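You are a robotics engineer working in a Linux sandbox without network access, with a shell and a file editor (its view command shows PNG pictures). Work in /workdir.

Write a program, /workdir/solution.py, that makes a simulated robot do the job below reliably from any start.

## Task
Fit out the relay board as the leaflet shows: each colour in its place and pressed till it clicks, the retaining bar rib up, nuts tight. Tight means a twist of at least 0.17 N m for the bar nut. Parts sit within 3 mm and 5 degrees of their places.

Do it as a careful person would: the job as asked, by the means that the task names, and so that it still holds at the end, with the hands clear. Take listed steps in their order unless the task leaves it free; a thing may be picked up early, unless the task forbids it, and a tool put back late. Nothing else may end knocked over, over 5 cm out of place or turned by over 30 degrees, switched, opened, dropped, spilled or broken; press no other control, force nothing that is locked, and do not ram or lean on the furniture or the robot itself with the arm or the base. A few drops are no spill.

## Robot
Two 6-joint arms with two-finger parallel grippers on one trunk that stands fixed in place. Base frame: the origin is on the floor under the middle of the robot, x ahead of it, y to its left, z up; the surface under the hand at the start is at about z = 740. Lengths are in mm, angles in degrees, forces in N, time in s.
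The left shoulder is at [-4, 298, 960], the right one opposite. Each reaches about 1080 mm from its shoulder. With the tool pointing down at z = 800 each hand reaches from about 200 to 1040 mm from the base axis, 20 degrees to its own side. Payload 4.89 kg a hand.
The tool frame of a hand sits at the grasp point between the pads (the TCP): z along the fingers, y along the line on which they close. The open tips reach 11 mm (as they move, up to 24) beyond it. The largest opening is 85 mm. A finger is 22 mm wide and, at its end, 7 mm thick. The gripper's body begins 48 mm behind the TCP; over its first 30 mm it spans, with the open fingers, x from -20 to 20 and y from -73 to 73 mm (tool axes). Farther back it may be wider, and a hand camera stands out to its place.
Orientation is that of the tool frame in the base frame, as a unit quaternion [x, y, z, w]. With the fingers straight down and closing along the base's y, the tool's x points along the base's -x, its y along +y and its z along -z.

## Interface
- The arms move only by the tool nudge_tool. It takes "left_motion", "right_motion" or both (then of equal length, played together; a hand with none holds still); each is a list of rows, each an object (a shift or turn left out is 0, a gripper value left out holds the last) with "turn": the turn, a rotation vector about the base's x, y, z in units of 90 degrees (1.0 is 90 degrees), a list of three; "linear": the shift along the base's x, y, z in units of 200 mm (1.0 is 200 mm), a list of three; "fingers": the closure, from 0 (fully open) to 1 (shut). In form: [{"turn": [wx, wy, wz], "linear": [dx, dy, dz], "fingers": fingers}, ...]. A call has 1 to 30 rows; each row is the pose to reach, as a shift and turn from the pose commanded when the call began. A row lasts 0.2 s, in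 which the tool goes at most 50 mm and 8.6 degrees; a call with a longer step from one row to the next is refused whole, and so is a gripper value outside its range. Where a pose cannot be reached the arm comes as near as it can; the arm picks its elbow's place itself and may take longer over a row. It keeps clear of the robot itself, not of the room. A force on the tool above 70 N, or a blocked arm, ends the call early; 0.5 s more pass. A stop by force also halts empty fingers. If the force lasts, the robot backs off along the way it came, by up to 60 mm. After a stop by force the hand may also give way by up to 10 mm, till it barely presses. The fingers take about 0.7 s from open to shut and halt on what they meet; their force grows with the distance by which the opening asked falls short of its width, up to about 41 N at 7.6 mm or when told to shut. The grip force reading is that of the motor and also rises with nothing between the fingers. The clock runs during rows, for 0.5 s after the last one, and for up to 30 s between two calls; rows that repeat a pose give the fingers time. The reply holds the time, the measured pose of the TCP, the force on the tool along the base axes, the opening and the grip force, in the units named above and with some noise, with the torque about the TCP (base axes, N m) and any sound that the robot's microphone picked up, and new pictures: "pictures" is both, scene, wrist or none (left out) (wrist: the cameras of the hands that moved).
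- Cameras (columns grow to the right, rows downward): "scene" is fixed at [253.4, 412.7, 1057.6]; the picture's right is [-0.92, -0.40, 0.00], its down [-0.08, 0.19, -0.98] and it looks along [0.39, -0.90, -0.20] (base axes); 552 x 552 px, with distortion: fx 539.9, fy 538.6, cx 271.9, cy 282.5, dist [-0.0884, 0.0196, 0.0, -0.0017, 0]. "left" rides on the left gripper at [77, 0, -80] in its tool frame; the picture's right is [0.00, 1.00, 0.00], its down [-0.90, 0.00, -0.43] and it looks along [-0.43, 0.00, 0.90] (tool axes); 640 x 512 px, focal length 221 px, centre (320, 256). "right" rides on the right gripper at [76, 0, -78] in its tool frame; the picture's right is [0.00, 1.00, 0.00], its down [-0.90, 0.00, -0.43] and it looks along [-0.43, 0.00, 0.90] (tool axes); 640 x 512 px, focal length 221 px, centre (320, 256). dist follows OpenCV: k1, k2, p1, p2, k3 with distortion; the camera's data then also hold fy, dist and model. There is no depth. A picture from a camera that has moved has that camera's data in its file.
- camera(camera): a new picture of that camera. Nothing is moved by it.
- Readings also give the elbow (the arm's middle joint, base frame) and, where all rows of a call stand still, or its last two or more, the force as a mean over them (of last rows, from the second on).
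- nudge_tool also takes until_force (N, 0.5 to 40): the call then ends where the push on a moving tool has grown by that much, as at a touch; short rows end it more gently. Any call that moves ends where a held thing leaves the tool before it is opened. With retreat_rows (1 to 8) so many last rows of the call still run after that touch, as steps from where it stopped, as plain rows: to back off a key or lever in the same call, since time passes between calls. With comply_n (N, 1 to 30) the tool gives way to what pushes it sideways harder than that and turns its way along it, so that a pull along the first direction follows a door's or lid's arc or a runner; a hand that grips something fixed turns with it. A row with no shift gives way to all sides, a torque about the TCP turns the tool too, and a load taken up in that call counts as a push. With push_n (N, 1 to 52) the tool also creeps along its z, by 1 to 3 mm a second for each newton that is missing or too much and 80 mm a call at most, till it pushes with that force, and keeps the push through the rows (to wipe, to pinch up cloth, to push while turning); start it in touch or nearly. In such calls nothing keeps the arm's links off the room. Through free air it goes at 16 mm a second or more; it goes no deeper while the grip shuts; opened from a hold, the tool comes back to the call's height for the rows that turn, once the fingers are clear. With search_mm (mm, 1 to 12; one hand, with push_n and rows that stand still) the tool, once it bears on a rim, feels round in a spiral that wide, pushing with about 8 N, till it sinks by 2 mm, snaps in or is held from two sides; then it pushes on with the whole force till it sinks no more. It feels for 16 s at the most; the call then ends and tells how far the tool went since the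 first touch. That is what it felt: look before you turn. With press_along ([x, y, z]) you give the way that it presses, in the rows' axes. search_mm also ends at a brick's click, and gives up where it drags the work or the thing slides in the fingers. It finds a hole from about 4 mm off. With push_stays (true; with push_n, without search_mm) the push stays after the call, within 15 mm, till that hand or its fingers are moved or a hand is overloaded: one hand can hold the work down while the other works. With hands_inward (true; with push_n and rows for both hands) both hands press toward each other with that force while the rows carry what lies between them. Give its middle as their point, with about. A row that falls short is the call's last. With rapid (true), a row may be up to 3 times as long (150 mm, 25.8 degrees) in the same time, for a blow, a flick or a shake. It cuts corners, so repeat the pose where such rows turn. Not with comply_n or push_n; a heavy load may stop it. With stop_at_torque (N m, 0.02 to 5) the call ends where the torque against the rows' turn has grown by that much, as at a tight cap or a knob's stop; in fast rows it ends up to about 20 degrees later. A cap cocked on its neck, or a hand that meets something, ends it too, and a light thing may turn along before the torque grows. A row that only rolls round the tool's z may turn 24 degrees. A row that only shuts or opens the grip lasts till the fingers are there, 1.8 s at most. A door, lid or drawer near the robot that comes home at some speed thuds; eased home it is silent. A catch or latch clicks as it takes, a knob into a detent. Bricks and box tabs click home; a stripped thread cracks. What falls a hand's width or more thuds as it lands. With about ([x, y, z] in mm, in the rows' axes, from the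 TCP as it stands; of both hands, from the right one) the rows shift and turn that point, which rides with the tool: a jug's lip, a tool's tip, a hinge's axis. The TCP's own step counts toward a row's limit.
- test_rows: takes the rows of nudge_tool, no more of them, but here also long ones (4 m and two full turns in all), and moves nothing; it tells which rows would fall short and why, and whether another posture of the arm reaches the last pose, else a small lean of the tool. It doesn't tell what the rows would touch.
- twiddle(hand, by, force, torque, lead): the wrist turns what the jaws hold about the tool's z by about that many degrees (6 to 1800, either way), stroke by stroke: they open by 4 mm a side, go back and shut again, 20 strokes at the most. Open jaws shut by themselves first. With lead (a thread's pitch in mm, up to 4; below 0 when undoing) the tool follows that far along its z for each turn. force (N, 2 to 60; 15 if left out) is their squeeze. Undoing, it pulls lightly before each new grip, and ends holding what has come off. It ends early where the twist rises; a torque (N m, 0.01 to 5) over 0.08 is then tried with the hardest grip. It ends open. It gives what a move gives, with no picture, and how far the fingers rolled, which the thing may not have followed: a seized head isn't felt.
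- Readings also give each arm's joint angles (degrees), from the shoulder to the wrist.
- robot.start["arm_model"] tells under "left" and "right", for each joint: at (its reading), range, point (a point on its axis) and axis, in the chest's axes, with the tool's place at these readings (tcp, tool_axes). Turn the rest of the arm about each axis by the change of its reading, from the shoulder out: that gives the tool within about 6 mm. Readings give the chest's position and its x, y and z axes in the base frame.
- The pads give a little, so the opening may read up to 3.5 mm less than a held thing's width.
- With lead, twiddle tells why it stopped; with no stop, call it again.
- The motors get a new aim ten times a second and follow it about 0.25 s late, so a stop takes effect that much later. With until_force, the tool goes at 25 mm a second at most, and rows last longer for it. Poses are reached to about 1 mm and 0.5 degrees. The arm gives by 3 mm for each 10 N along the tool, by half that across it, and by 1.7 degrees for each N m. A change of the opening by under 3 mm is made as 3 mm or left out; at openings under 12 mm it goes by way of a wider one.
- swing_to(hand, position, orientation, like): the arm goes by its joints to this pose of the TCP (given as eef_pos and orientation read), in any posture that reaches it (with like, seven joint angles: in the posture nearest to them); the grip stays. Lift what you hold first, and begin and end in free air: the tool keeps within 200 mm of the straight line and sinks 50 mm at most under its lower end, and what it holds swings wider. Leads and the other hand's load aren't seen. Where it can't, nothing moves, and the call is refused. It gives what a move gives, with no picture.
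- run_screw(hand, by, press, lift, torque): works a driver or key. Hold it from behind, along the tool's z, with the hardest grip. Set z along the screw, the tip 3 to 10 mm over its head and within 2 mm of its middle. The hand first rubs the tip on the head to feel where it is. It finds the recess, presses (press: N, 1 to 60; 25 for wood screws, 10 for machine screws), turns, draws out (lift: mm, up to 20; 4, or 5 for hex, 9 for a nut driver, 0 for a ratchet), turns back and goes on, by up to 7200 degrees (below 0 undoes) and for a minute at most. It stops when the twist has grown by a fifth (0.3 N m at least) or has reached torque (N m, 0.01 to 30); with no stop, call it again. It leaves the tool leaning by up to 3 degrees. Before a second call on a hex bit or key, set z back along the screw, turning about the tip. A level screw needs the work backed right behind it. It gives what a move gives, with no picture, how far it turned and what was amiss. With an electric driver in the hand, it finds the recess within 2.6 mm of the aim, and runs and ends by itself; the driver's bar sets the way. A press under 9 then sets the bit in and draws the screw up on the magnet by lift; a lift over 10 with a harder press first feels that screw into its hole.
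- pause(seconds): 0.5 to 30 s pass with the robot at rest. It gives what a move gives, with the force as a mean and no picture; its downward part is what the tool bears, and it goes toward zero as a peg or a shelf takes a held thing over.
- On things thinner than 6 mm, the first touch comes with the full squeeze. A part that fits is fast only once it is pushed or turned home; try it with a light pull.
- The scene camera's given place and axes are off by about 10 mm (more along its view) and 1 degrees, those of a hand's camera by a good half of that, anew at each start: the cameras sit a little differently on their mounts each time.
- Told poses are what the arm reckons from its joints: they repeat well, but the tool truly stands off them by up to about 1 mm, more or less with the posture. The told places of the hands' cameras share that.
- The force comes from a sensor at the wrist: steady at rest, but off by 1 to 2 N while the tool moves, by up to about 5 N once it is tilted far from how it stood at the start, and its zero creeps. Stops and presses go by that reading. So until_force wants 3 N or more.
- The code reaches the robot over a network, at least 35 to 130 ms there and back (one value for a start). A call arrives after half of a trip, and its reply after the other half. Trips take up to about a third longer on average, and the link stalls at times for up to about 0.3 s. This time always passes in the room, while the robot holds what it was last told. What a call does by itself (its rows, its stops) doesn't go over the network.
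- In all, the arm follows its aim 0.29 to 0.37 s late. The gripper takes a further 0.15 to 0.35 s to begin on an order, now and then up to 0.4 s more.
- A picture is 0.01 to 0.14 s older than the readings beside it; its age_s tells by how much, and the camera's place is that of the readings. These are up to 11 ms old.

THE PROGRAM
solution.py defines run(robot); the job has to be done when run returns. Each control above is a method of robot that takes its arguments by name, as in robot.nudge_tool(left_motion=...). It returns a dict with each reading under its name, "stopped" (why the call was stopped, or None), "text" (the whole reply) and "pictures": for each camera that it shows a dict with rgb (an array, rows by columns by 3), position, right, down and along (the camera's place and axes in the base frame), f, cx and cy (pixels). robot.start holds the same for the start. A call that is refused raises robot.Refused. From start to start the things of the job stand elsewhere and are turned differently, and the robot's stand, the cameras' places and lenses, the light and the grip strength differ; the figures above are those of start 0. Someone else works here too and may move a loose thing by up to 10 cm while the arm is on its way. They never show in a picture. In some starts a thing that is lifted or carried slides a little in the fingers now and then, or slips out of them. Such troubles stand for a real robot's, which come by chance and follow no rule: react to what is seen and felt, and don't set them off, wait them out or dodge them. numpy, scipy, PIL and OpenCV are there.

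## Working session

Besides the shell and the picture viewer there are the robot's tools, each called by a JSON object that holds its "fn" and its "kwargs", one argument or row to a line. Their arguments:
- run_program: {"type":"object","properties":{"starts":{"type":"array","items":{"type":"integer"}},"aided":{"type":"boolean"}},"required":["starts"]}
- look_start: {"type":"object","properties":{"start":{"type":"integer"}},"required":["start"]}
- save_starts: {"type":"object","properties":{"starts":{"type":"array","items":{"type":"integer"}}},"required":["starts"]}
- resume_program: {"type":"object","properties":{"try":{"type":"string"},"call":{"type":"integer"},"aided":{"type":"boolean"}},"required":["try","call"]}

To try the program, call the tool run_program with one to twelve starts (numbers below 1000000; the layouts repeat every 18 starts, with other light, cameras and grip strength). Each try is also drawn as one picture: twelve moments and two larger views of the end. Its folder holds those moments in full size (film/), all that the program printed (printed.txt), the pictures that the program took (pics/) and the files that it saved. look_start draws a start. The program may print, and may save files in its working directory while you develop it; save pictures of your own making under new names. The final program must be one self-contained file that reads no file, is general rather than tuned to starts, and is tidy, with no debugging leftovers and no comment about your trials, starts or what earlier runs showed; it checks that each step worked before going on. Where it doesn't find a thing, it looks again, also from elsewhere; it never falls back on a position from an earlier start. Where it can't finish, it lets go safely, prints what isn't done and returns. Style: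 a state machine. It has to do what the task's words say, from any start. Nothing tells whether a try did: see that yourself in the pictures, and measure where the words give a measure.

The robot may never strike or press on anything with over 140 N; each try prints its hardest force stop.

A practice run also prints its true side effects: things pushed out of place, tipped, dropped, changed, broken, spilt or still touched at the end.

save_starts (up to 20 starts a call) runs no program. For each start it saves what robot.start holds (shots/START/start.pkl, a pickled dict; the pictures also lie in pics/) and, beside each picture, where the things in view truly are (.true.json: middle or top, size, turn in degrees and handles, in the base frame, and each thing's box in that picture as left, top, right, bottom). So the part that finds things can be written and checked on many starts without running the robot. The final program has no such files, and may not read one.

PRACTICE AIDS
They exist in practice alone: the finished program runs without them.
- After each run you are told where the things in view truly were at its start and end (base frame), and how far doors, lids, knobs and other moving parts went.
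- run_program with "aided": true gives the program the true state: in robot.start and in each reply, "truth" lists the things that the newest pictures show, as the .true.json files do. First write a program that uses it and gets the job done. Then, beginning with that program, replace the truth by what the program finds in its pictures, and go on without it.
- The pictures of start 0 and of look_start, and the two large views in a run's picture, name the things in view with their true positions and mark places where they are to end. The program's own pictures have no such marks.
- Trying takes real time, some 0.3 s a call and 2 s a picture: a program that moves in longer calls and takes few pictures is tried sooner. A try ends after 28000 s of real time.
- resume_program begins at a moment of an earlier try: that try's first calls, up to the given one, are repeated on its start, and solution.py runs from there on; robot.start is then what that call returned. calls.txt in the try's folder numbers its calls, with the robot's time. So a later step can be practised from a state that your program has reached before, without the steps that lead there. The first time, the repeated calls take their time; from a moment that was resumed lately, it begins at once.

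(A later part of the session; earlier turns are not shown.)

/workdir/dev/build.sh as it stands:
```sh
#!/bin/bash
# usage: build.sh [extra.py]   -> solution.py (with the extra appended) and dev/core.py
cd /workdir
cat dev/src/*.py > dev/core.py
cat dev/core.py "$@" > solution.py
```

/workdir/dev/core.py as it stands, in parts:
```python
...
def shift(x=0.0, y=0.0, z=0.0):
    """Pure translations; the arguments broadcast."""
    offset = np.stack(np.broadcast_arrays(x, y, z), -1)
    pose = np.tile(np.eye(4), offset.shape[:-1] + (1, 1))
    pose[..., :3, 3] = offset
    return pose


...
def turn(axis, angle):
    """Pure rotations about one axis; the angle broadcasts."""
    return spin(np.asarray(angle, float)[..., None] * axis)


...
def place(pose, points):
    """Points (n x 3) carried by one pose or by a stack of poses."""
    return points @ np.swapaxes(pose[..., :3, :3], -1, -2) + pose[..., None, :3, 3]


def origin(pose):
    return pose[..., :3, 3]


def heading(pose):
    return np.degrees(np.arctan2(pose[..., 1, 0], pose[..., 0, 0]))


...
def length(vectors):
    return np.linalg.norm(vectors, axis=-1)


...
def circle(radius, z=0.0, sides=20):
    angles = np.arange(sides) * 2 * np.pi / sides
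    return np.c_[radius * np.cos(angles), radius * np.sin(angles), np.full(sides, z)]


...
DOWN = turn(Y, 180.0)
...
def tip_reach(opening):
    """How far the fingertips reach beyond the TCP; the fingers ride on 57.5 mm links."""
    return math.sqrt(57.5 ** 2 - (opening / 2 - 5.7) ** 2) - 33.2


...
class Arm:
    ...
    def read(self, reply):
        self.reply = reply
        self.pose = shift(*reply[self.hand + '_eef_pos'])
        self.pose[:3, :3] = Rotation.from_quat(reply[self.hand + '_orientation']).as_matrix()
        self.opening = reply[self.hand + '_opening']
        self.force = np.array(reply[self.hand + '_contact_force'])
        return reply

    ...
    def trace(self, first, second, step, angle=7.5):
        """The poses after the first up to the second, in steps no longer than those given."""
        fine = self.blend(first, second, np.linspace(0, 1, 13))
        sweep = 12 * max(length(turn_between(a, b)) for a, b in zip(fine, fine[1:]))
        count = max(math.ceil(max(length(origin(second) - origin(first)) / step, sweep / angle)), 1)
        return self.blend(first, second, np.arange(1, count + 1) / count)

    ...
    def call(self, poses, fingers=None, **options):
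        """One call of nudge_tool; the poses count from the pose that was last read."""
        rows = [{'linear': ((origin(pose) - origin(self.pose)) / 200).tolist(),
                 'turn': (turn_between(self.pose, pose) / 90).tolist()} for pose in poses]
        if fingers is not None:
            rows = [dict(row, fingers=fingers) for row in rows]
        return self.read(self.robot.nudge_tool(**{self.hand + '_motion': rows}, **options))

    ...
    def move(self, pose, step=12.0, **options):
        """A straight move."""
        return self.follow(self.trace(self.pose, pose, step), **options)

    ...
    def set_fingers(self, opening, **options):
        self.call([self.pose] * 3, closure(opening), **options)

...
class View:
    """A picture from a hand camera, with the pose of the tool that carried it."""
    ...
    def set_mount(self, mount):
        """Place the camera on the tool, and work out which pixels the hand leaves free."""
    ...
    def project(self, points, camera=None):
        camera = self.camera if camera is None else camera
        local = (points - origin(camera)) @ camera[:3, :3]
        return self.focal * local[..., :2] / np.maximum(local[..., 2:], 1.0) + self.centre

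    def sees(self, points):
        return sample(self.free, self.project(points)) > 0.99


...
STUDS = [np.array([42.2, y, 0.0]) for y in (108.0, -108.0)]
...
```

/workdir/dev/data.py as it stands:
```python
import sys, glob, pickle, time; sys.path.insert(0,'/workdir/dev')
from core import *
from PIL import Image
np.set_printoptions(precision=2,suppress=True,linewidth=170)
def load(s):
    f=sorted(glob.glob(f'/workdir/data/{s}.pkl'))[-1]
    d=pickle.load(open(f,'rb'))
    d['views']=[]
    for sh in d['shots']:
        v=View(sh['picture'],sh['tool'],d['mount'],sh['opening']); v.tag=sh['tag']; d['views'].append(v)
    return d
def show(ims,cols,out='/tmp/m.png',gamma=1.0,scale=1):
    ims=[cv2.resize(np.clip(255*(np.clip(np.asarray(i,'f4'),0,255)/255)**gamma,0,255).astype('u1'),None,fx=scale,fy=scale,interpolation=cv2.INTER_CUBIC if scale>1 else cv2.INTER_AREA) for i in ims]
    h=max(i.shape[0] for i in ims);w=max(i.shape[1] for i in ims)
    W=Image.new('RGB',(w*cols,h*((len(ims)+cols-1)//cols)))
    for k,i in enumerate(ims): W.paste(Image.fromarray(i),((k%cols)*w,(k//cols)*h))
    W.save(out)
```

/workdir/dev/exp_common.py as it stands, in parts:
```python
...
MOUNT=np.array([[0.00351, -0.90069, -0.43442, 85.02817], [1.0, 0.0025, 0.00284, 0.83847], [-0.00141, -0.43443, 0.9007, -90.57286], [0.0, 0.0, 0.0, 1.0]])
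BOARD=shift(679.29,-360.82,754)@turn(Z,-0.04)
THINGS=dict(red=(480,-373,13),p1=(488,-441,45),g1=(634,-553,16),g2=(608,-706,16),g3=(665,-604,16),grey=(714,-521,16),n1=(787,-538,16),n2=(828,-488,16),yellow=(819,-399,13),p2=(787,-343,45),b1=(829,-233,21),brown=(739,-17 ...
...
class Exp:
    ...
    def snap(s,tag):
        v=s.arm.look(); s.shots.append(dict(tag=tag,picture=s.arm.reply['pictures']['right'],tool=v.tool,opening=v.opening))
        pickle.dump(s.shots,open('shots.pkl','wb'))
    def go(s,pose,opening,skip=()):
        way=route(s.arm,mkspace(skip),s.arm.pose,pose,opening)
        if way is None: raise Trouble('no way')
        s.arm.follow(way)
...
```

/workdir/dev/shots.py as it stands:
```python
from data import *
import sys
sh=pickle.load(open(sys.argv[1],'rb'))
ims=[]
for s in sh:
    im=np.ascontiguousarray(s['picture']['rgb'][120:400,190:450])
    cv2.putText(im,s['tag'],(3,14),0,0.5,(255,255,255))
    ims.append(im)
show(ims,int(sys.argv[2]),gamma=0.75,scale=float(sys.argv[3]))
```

View /tmp/m.png

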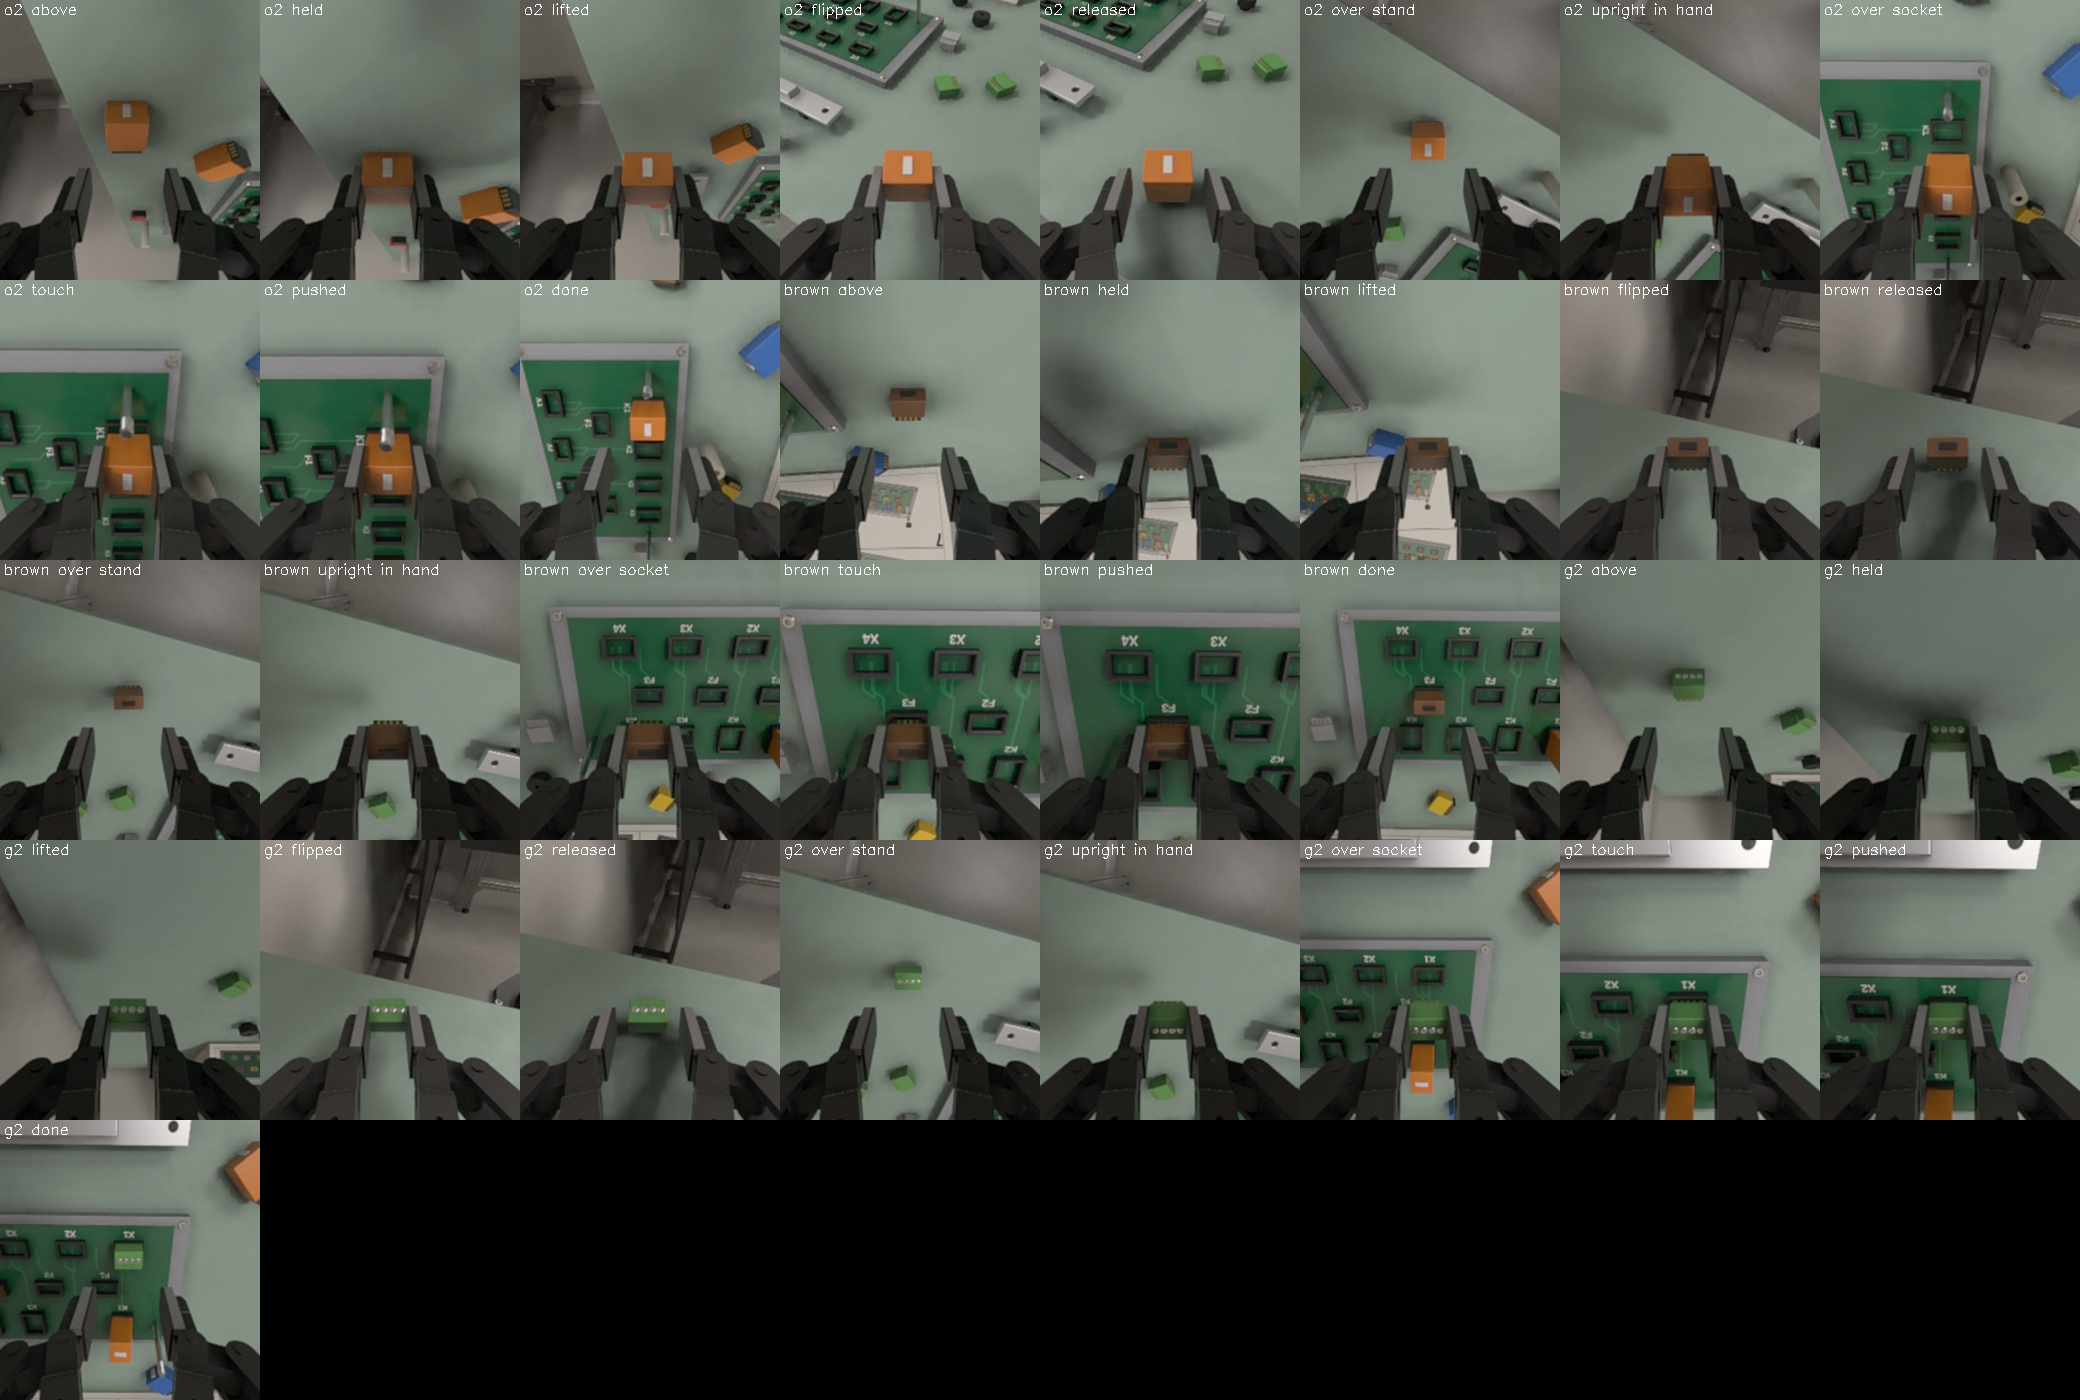

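```bash
cd /workdir
cat > /tmp/a.py <<'E'
from data import *
exec(open('dev/exp_common.py').read())
sh=pickle.load(open('runs/011_start0/shots.pkl','rb'))
d=load(0)
vs=[View(s['picture'],s['tool'],MOUNT,s['opening']) for s in sh if s['tag'] in('o2 over socket','o2 touch','o2 pushed','o2 done','g2 done','brown over socket','brown done')]
for v in d['views']: v.set_mount(MOUNT)
vs+=[v for v in d['views'] if v.tag=='board']
ims=[]
S=8
for v in vs:
  for st in STUDS:
    p=place(BOARD,(st+Z*62)[None])
    if not v.sees(p)[0]: continue
    c=v.project(p)[0]; lo=np.round(c).astype(int)-16
    if (lo<0).any() or lo[0]>600 or lo[1]>470: continue
    im=cv2.resize(v.rgb[lo[1]:lo[1]+32,lo[0]:lo[0]+32],None,fx=S,fy=S,interpolation=cv2.INTER_CUBIC)
    for z in (62,40):
      q=(v.project(place(BOARD,circle(3,z)+st))-lo+0.5)*S-0.5
      cv2.polylines(im,[np.round(q).astype(np.int32)],True,(255,0,0) if st[1]>0 else (0,80,255))
    ims.append(im)
show(ims[:21],7,gamma=0.8)
E
dev/py /tmp/a.py
```

```text
(no output)
```

View /tmp/m.png

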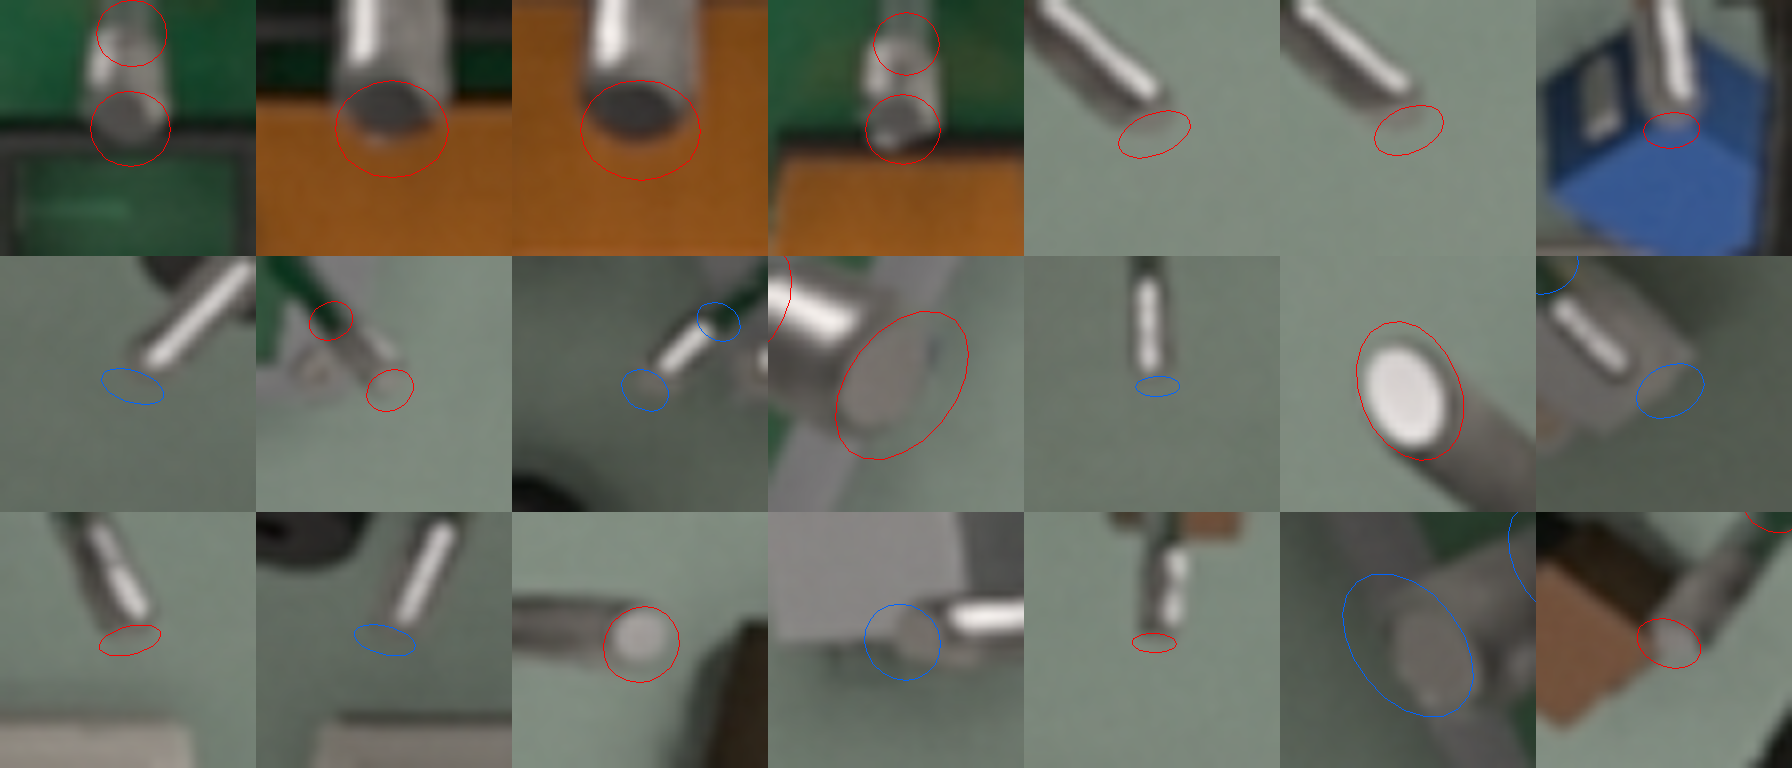

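```bash
cd /workdir; cat >> dev/exp_common.py <<'E'
def say(s,tag):
    r=s.arm.reply
    print(tag,origin(s.arm.pose),s.arm.force,np.array(r['right_torque']),'open',s.arm.opening,'|',[l[:230] for l in r['text'].split('\n') if not l.startswith(('left_','right_','chest','clock','right joints'))])
Exp.say=say
def mk2(skip=()):
    sp=mkspace1(skip); return sp
def take(s,name,x,y,z,width,yaw,op):
    arm=s.arm
    g=shift(x,y,z+tip_reach(width))@turn(Z,yaw)@DOWN
    arm.set_fingers(op); s.go(shift(z=70)@g,op,[name]); s.snap(name+' above')
    arm.move(g,6); arm.set_fingers(0); s.say('shut'); arm.move(shift(z=70)@arm.pose); s.snap(name+' lifted')
Exp.take=take
E
cat > /tmp/e1.py <<'E'
def run(robot):
    robot.start['pictures']=robot.nudge_tool(right_motion=[{}],pictures='wrist')['pictures']
    e=Exp(robot); arm=e.arm
    for name,stud in (('p1',0),('p2',1)):
        e.take(name,*THINGS[name][:2],740+27,16,0,36)
        goal=BOARD@shift(*STUDS[stud])@shift(z=27+tip_reach(16))@DOWN
        arm.move(shift(z=goal[2,3]+90-arm.pose[2,3])@arm.pose); arm.move(shift(z=90)@goal,30); e.snap('over stud')
        arm.move(shift(z=65)@goal,6); print('goal',origin(goal))
        arm.call(shift(z=-np.arange(1,25)*0.5)@arm.pose,until_force=4); e.say('touch')
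        if arm.reply['stopped']:
            arm.call([arm.pose]*5,push_n=8,search_mm=4); e.say('push')
        e.snap('on stud')
        arm.call(arm.trace(arm.pose,shift(z=goal[2,3]-2-arm.pose[2,3])@arm.pose,2.5),until_force=5); e.say('down')
        arm.set_fingers(30); arm.move(shift(z=60)@arm.pose); e.snap('pillar done')
    e.take('bar',535,-360,761,12,90,40)
    goal=BOARD@shift(42.2,0,45+7+tip_reach(12))@turn(Z,90)@DOWN
    arm.move(shift(z=goal[2,3]+40-arm.pose[2,3])@arm.pose); arm.move(shift(z=40)@goal,30); e.snap('bar over stud')
    arm.move(shift(z=20)@goal,6); print('goal',origin(goal))
    arm.call(shift(z=-np.arange(1,29)*0.8)@arm.pose,until_force=4); e.say('touch'); e.snap('bar touch')
    if arm.pose[2,3]>goal[2,3]+4:
        arm.call([arm.pose]*5,push_n=10,search_mm=4); e.say('push'); e.snap('bar pushed')
    arm.set_fingers(30); arm.move(shift(z=60)@arm.pose); e.snap('bar done')
    e.take('n1',787,-538,743,25,0,42)
    goal=BOARD@shift(*STUDS[1])@shift(z=62+3+tip_reach(25))@DOWN
    arm.move(shift(z=goal[2,3]+30-arm.pose[2,3])@arm.pose); arm.move(shift(z=30)@goal,30); e.snap('nut over stud')
    arm.move(shift(z=4)@goal,6); print('goal',origin(goal))
    arm.call(shift(z=-np.arange(1,29)*0.5)@arm.pose,until_force=4); e.say('touch'); e.snap('nut touch')
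E
dev/build.sh dev/exp_common.py /tmp/e1.py
```

```text
(no output)
```

{"fn": "resume_program", "kwargs": {
  "try": "011_start0",
  "call": 96
}}

```text
start 0: the program ran to its end; ended at 338 s after 66 calls; force stops 0; side effects: rb nut0 is still touched; picture: runs/012_start0/film.png
truly, at the start (base frame, mm): retaining bar middle [535.0, -360.0, 761.0], turned -90.0 degrees; pillar middle [488.0, -441.0, 762.0], turned -31.0 degrees; pillar middle [787.0, -343.0, 762.0], turned -14.0 degrees; orange relay middle [567.0, -181.0, 750.0], turned 43.0 degrees; blue relay middle [612.0, -106.0, 750.0], turned -140.0 degrees; blue relay middle [829.0, -233.0, 750.0], turned 47.0 degrees; orange relay middle [485.0, -123.0, 750.0], turned -95.0 degrees; red fuse plug middle [480.0, -373.0, 746.0], turned -13.0 degrees; yellow fuse plug middle [819.0, -399.0, 746.0], turned -30.0 degrees; brown fuse plug middle [739.0, -171.0, 746.0], turned -100.0 degrees; green terminal block middle [608.0, -706.0, 748.0], turned -91.0 degrees; green terminal block middle [634.0, -553.0, 748.0], turned -139.0 degrees; grey terminal block middle [714.0, -521.0, 748.0], turned 95.0 degrees; green terminal block middle [665.0, -604.0, 748.0], turned 54.0 degrees; bar nut middle [787.0, -538.0, 748.0], turned -151.0 degrees; bar nut middle [828.0, -488.0, 748.0], turned -149.0 degrees
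truly, at the end (base frame, mm): retaining bar middle [721.0, -360.0, 806.0], turned -90.0 degrees; pillar middle [722.0, -252.0, 776.0], turned -30.0 degrees; pillar middle [722.0, -468.0, 776.0], turned -34.0 degrees; orange relay middle [567.0, -181.0, 750.0], turned 43.0 degrees; blue relay middle [612.0, -106.0, 750.0], turned -140.0 degrees; blue relay middle [829.0, -233.0, 750.0], turned 47.0 degrees; orange relay middle [722.0, -290.0, 775.0], turned 89.0 degrees; red fuse plug middle [480.0, -373.0, 746.0], turned -13.0 degrees; yellow fuse plug middle [819.0, -399.0, 746.0], turned -30.0 degrees; brown fuse plug middle [675.0, -415.0, 768.0], turned -90.0 degrees; green terminal block middle [632.0, -282.0, 766.0], turned -89.0 degrees; green terminal block middle [634.0, -553.0, 748.0], turned -139.0 degrees; grey terminal block middle [714.0, -521.0, 748.0], turned 95.0 degrees; green terminal block middle [665.0, -604.0, 748.0], turned 54.0 degrees; bar nut middle [722.0, -468.0, 818.0], turned -156.0 degrees; bar nut middle [828.0, -488.0, 748.0], turned -149.0 degrees
shut [ 488.1 -441.1  791.5] [0.1 0.5 1.3] [-0.06  0.04  0.01] open 15.6 | []
goal [ 721.57 -252.85  805.25]
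touch [ 721.3 -252.3  858.7] [0.3 0.3 0.6] [0.   0.06 0.01] open 15.6 | []
down [ 722.  -252.4  805.4] [0.7 0.3 1.5] [0.   0.12 0.01] open 15.6 | ["stopped in row 23 (right hand): the force on the tool changed by as much as was asked; the commanded pose now lies on the row's line, as far along as the tool got"]
shut [ 786.9 -342.7  791.1] [0.9 0.4 1.5] [-0.03  0.16  0.  ] open 15.6 | []
goal [ 721.41 -468.85  805.25]
touch [ 721.8 -468.5  858.4] [0.5 0.5 0.5] [-0.04  0.08 -0.01] open 15.6 | []
down [ 721.7 -468.7  854.9] [0.8 0.1 0.6] [ 0.05  0.15 -0.03] open 15.6 | ["stopped in row 4 (right hand): the force on the tool changed by as much as was asked; the commanded pose now lies on the row's line, as far along as the tool got"]
shut [ 535.5 -359.9  784.9] [0.  0.7 0.4] [-0.13  0.1  -0.01] open 14.1 | []
goal [ 721.49 -360.85  830.3 ]
touch [ 722.  -360.7  835.1] [0.2 1.  1.3] [-0.08  0.06  0.04] open 14.1 | ["stopped in row 23 (right hand): the force on the tool changed by as much as was asked; the commanded pose now lies on the row's line, as far along as the tool got"]
push [ 720.9 -359.7  829.9] [ 0.3 -0.2  1.6] [0.04 0.08 0.  ] open 14.1 | ['the right tool went since the first touch: [-1.2, 1.2, -5.3]', 'stopped in row 5 (right hand): it sank and bears again, or is held from two sides; the commanded pose is now the measured one']
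shut [ 787.3 -538.1  766.6] [0.2 0.3 1.1] [-0.02  0.05  0.  ] open 24.0 | []
goal [ 721.41 -468.85  842.9 ]
touch [ 721.9 -467.9  836.7] [ 1.  -0.3  0.9] [0.06 0.1  0.03] open 23.1 | ["stopped in row 22 (right hand): the force on the tool changed by as much as was asked; the commanded pose now lies on the row's line, as far along as the tool got"]
```

```bash
cd /workdir; dev/py dev/shots.py runs/012_start0/shots.pkl 7 1.0001; tail -3 runs/012_start0/calls.txt
```

```text
160 332.2 s nudge_tool
161 337.2 s nudge_tool
162 338.4 s nudge_tool
```

View /tmp/m.png

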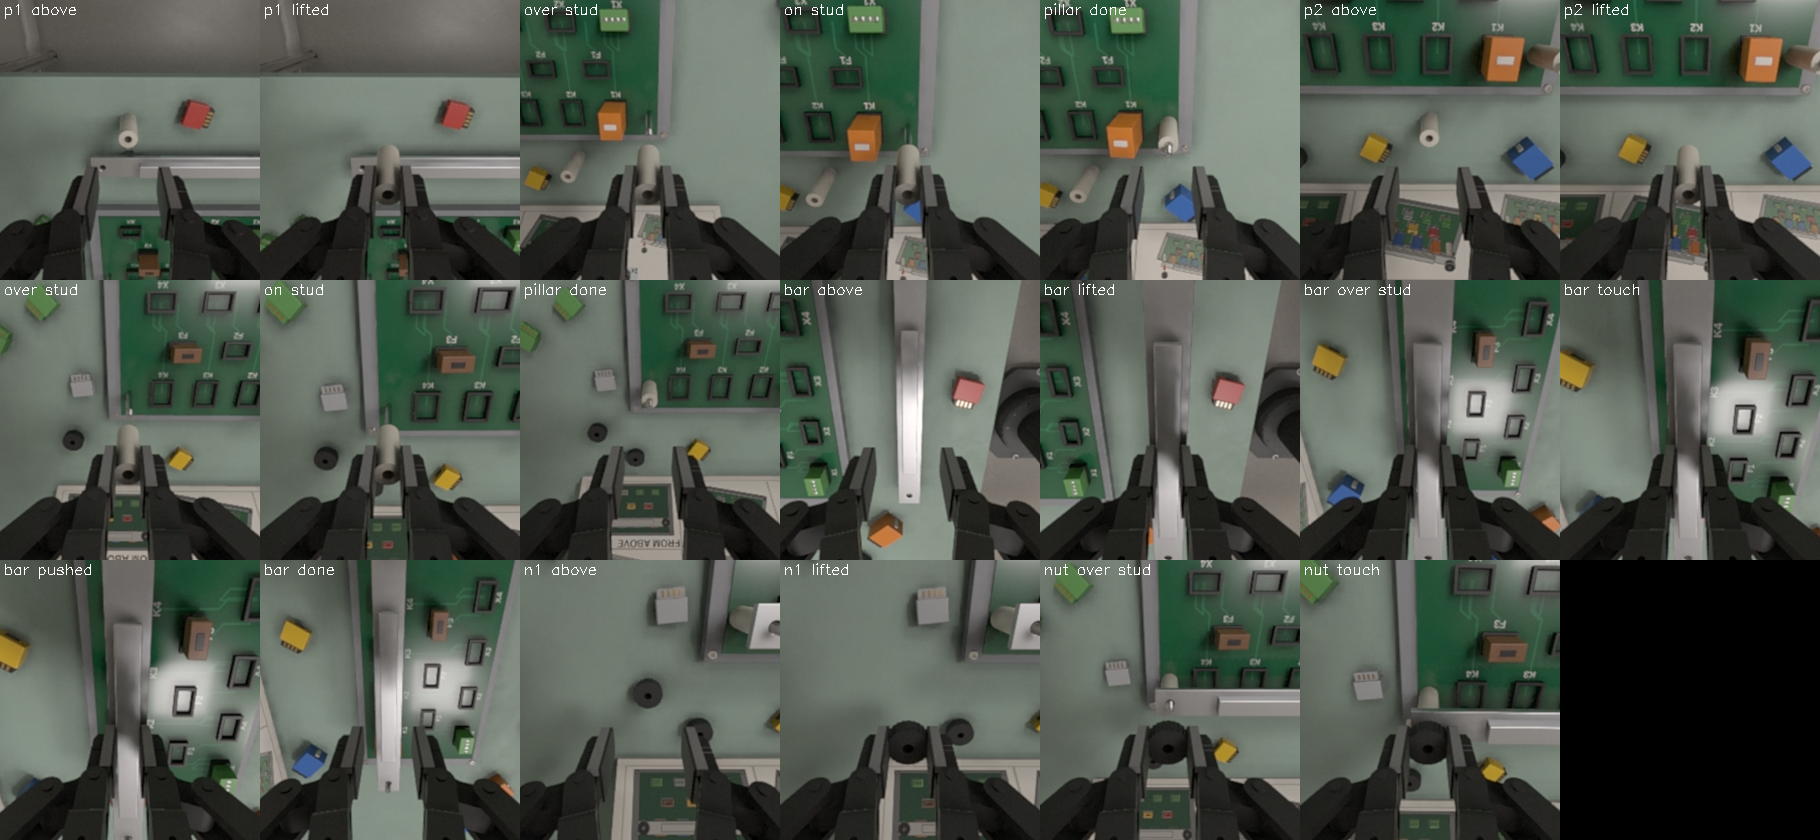

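```bash
cd /workdir; cat > /tmp/e1.py <<'E'
def run(robot):
    robot.start['pictures']=robot.nudge_tool(right_motion=[{}],pictures='wrist')['pictures']
    e=Exp(robot); arm=e.arm
    for k in range(4):
        r=arm.read(robot.twiddle(hand='right',by=1080,force=15,torque=0.25,lead=1.0)); e.say('twiddle'); print(r['clock'],r['right_joint angles'][-1], [k for k in r if not k.startswith(('left','right','chest'))])
        print([l for l in r['text'].split('\n') if not l.startswith(('left_','right_','chest','clock','right joints'))])
        e.snap('tw')
        if r['stopped']: break
    arm.set_fingers(40); arm.move(shift(z=60)@arm.pose); e.snap('done')
E
dev/build.sh dev/exp_common.py /tmp/e1.py
```

```text
(no output)
```

{"fn": "resume_program", "kwargs": {
  "try": "012_start0",
  "call": 162
}}

```text
start 0: the program ran to its end; ended at 511 s after 10 calls; force stops 0; side effects: none; picture: runs/013_start0/film.png
truly, at the start (base frame, mm): retaining bar middle [535.0, -360.0, 761.0], turned -90.0 degrees; pillar middle [488.0, -441.0, 762.0], turned -31.0 degrees; pillar middle [787.0, -343.0, 762.0], turned -14.0 degrees; orange relay middle [567.0, -181.0, 750.0], turned 43.0 degrees; blue relay middle [612.0, -106.0, 750.0], turned -140.0 degrees; blue relay middle [829.0, -233.0, 750.0], turned 47.0 degrees; orange relay middle [485.0, -123.0, 750.0], turned -95.0 degrees; red fuse plug middle [480.0, -373.0, 746.0], turned -13.0 degrees; yellow fuse plug middle [819.0, -399.0, 746.0], turned -30.0 degrees; brown fuse plug middle [739.0, -171.0, 746.0], turned -100.0 degrees; green terminal block middle [608.0, -706.0, 748.0], turned -91.0 degrees; green terminal block middle [634.0, -553.0, 748.0], turned -139.0 degrees; grey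 terminal block middle [714.0, -521.0, 748.0], turned 95.0 degrees; green terminal block middle [665.0, -604.0, 748.0], turned 54.0 degrees; bar nut middle [787.0, -538.0, 748.0], turned -151.0 degrees; bar nut middle [828.0, -488.0, 748.0], turned -149.0 degrees
truly, at the end (base frame, mm): retaining bar middle [721.0, -360.0, 806.0], turned -90.0 degrees; pillar middle [722.0, -252.0, 776.0], turned -30.0 degrees; pillar middle [722.0, -468.0, 776.0], turned -34.0 degrees; orange relay middle [567.0, -181.0, 750.0], turned 43.0 degrees; blue relay middle [612.0, -106.0, 750.0], turned -140.0 degrees; blue relay middle [829.0, -233.0, 750.0], turned 47.0 degrees; orange relay middle [722.0, -290.0, 775.0], turned 89.0 degrees; red fuse plug middle [480.0, -373.0, 746.0], turned -13.0 degrees; yellow fuse plug middle [819.0, -399.0, 746.0], turned -30.0 degrees; brown fuse plug middle [675.0, -415.0, 768.0], turned -90.0 degrees; green terminal block middle [632.0, -282.0, 766.0], turned -89.0 degrees; green terminal block middle [634.0, -553.0, 748.0], turned -139.0 degrees; grey terminal block middle [714.0, -521.0, 748.0], turned 95.0 degrees; green terminal block middle [665.0, -604.0, 748.0], turned 54.0 degrees; bar nut middle [722.0, -468.0, 812.0], turned 169.0 degrees; bar nut middle [828.0, -488.0, 748.0], turned -149.0 degrees
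twiddle [ 720.7 -468.1  834.5] [0.4 0.2 0.4] [0.   0.09 0.  ] open 36.0 | ['fingers rolled: 1070.0', 'strokes: 7']
407.2 154.2 ['stopped', 'text', 'clock', 'fingers rolled', 'strokes', 'pictures']
['fingers rolled: 1070.0', 'strokes: 7']
twiddle [ 721.2 -468.2  833.3] [0.5 0.2 0.6] [0.   0.07 0.03] open 35.1 | ['fingers rolled: 900.0', 'strokes: 6']
470.1 153.8 ['stopped', 'text', 'clock', 'fingers rolled', 'strokes', 'pictures']
['fingers rolled: 900.0', 'strokes: 6']
twiddle [ 721.2 -468.3  832.6] [ 0.5 -0.1  0.5] [0.01 0.09 0.01] open 35.1 | ['fingers rolled: 203.0', 'strokes: 4', 'stopped: the twist at the wrist rose to the torque asked for']
505.1 16.8 ['stopped', 'text', 'clock', 'fingers rolled', 'strokes', 'pictures']
['fingers rolled: 203.0', 'strokes: 4', 'stopped: the twist at the wrist rose to the torque asked for']
```

```bash
cd /workdir
tail -11 runs/013_start0/calls.txt; cat > /tmp/e1.py <<'E'
def run(robot):
    robot.start['pictures']=robot.nudge_tool(right_motion=[{}],pictures='wrist')['pictures']
    e=Exp(robot); arm=e.arm
    arm.set_fingers(0); arm.call([arm.pose]*4); e.say('shut'); t0=arm.reply['right_torque'][2]; h0=heading(arm.pose)
    for k in range(14):
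        arm.call([arm.pose@turn(Z,1.0),arm.pose@turn(Z,2.0),arm.pose@turn(Z,2.0)])
        print(round(h0-heading(arm.pose),2),round(arm.reply['right_torque'][2]-t0,3),[l for l in arm.reply['text'].split('\n') if 'heard' in l])
        if abs(arm.reply['right_torque'][2]-t0)>0.45: break
    arm.set_fingers(40); arm.move(shift(z=60)@arm.pose); e.snap('done')
E
dev/build.sh dev/exp_common.py /tmp/e1.py
```

```text
162 339.4 s nudge_tool
163 340.3 s nudge_tool
164 407.2 s twiddle
165 408.5 s nudge_tool
166 470.1 s twiddle
167 471.3 s nudge_tool
168 505.1 s twiddle
169 506.4 s nudge_tool
170 507.8 s nudge_tool
171 509.5 s nudge_tool
172 510.7 s nudge_tool
```

{"fn": "resume_program", "kwargs": {
  "try": "013_start0",
  "call": 169
}}

```text
start 0: the program ran to its end; ended at 526 s after 15 calls; force stops 0; side effects: none; picture: runs/014_start0/film.png
truly, at the start (base frame, mm): retaining bar middle [535.0, -360.0, 761.0], turned -90.0 degrees; pillar middle [488.0, -441.0, 762.0], turned -31.0 degrees; pillar middle [787.0, -343.0, 762.0], turned -14.0 degrees; orange relay middle [567.0, -181.0, 750.0], turned 43.0 degrees; blue relay middle [612.0, -106.0, 750.0], turned -140.0 degrees; blue relay middle [829.0, -233.0, 750.0], turned 47.0 degrees; orange relay middle [485.0, -123.0, 750.0], turned -95.0 degrees; red fuse plug middle [480.0, -373.0, 746.0], turned -13.0 degrees; yellow fuse plug middle [819.0, -399.0, 746.0], turned -30.0 degrees; brown fuse plug middle [739.0, -171.0, 746.0], turned -100.0 degrees; green terminal block middle [608.0, -706.0, 748.0], turned -91.0 degrees; green terminal block middle [634.0, -553.0, 748.0], turned -139.0 degrees; grey terminal block middle [714.0, -521.0, 748.0], turned 95.0 degrees;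 green terminal block middle [665.0, -604.0, 748.0], turned 54.0 degrees; bar nut middle [787.0, -538.0, 748.0], turned -151.0 degrees; bar nut middle [828.0, -488.0, 748.0], turned -149.0 degrees
truly, at the end (base frame, mm): retaining bar middle [722.0, -360.0, 806.0], turned -90.0 degrees; pillar middle [722.0, -252.0, 776.0], turned -31.0 degrees; pillar middle [722.0, -468.0, 776.0], turned -35.0 degrees; orange relay middle [567.0, -181.0, 750.0], turned 43.0 degrees; blue relay middle [612.0, -106.0, 750.0], turned -140.0 degrees; blue relay middle [829.0, -233.0, 750.0], turned 47.0 degrees; orange relay middle [722.0, -290.0, 775.0], turned 89.0 degrees; red fuse plug middle [480.0, -373.0, 746.0], turned -13.0 degrees; yellow fuse plug middle [819.0, -399.0, 746.0], turned -30.0 degrees; brown fuse plug middle [675.0, -415.0, 768.0], turned -90.0 degrees; green terminal block middle [632.0, -282.0, 766.0], turned -89.0 degrees; green terminal block middle [634.0, -553.0, 748.0], turned -139.0 degrees; grey terminal block middle [714.0, -521.0, 748.0], turned 95.0 degrees; green terminal block middle [665.0, -604.0, 748.0], turned 54.0 degrees; bar nut middle [722.0, -468.0, 812.0], turned 155.0 degrees; bar nut middle [828.0, -488.0, 748.0], turned -149.0 degrees
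shut [ 721.2 -468.2  832.5] [1.1 0.4 1. ] [-0.3   0.09  0.05] open 23.1 | []
1.78 0.23 []
3.59 0.19 []
5.29 0.23 []
7.36 0.31 []
9.32 0.3 []
11.28 0.41 []
13.38 0.32 []
15.13 0.44 []
17.28 0.47 []
```

```bash
cd /workdir; cat > /tmp/a.py <<'E'
from data import *
ims=[]
for s in (4,13,11):
    d=load(s)
    cl=[v for v in d['views'] if v.tag not in('board','survey','leaflet')]
    seen={}
    for t in d['truth']:
        if 'retaining' in t['name']: continue
        key=t['name'].split()[-1] if 'relay' in t['name'] else t['name']
        if seen.get(key,0)>=(2 if key=='relay' or 'green' in key else 1): continue
        seen[key]=seen.get(key,0)+1
        c=np.array(t['centre'])-Z*2
        v=min([v for v in cl if v.tag==t['name']],key=lambda v:length(v.project(c[None])[0]-[320,195]))
        p=np.round(v.project(c[None])[0]).astype(int)
        ims.append(v.rgb[p[1]-34:p[1]+34,p[0]-34:p[0]+34])
show(ims,6,gamma=0.7,scale=4)
E
dev/py /tmp/a.py
```

```text
(no output)
```

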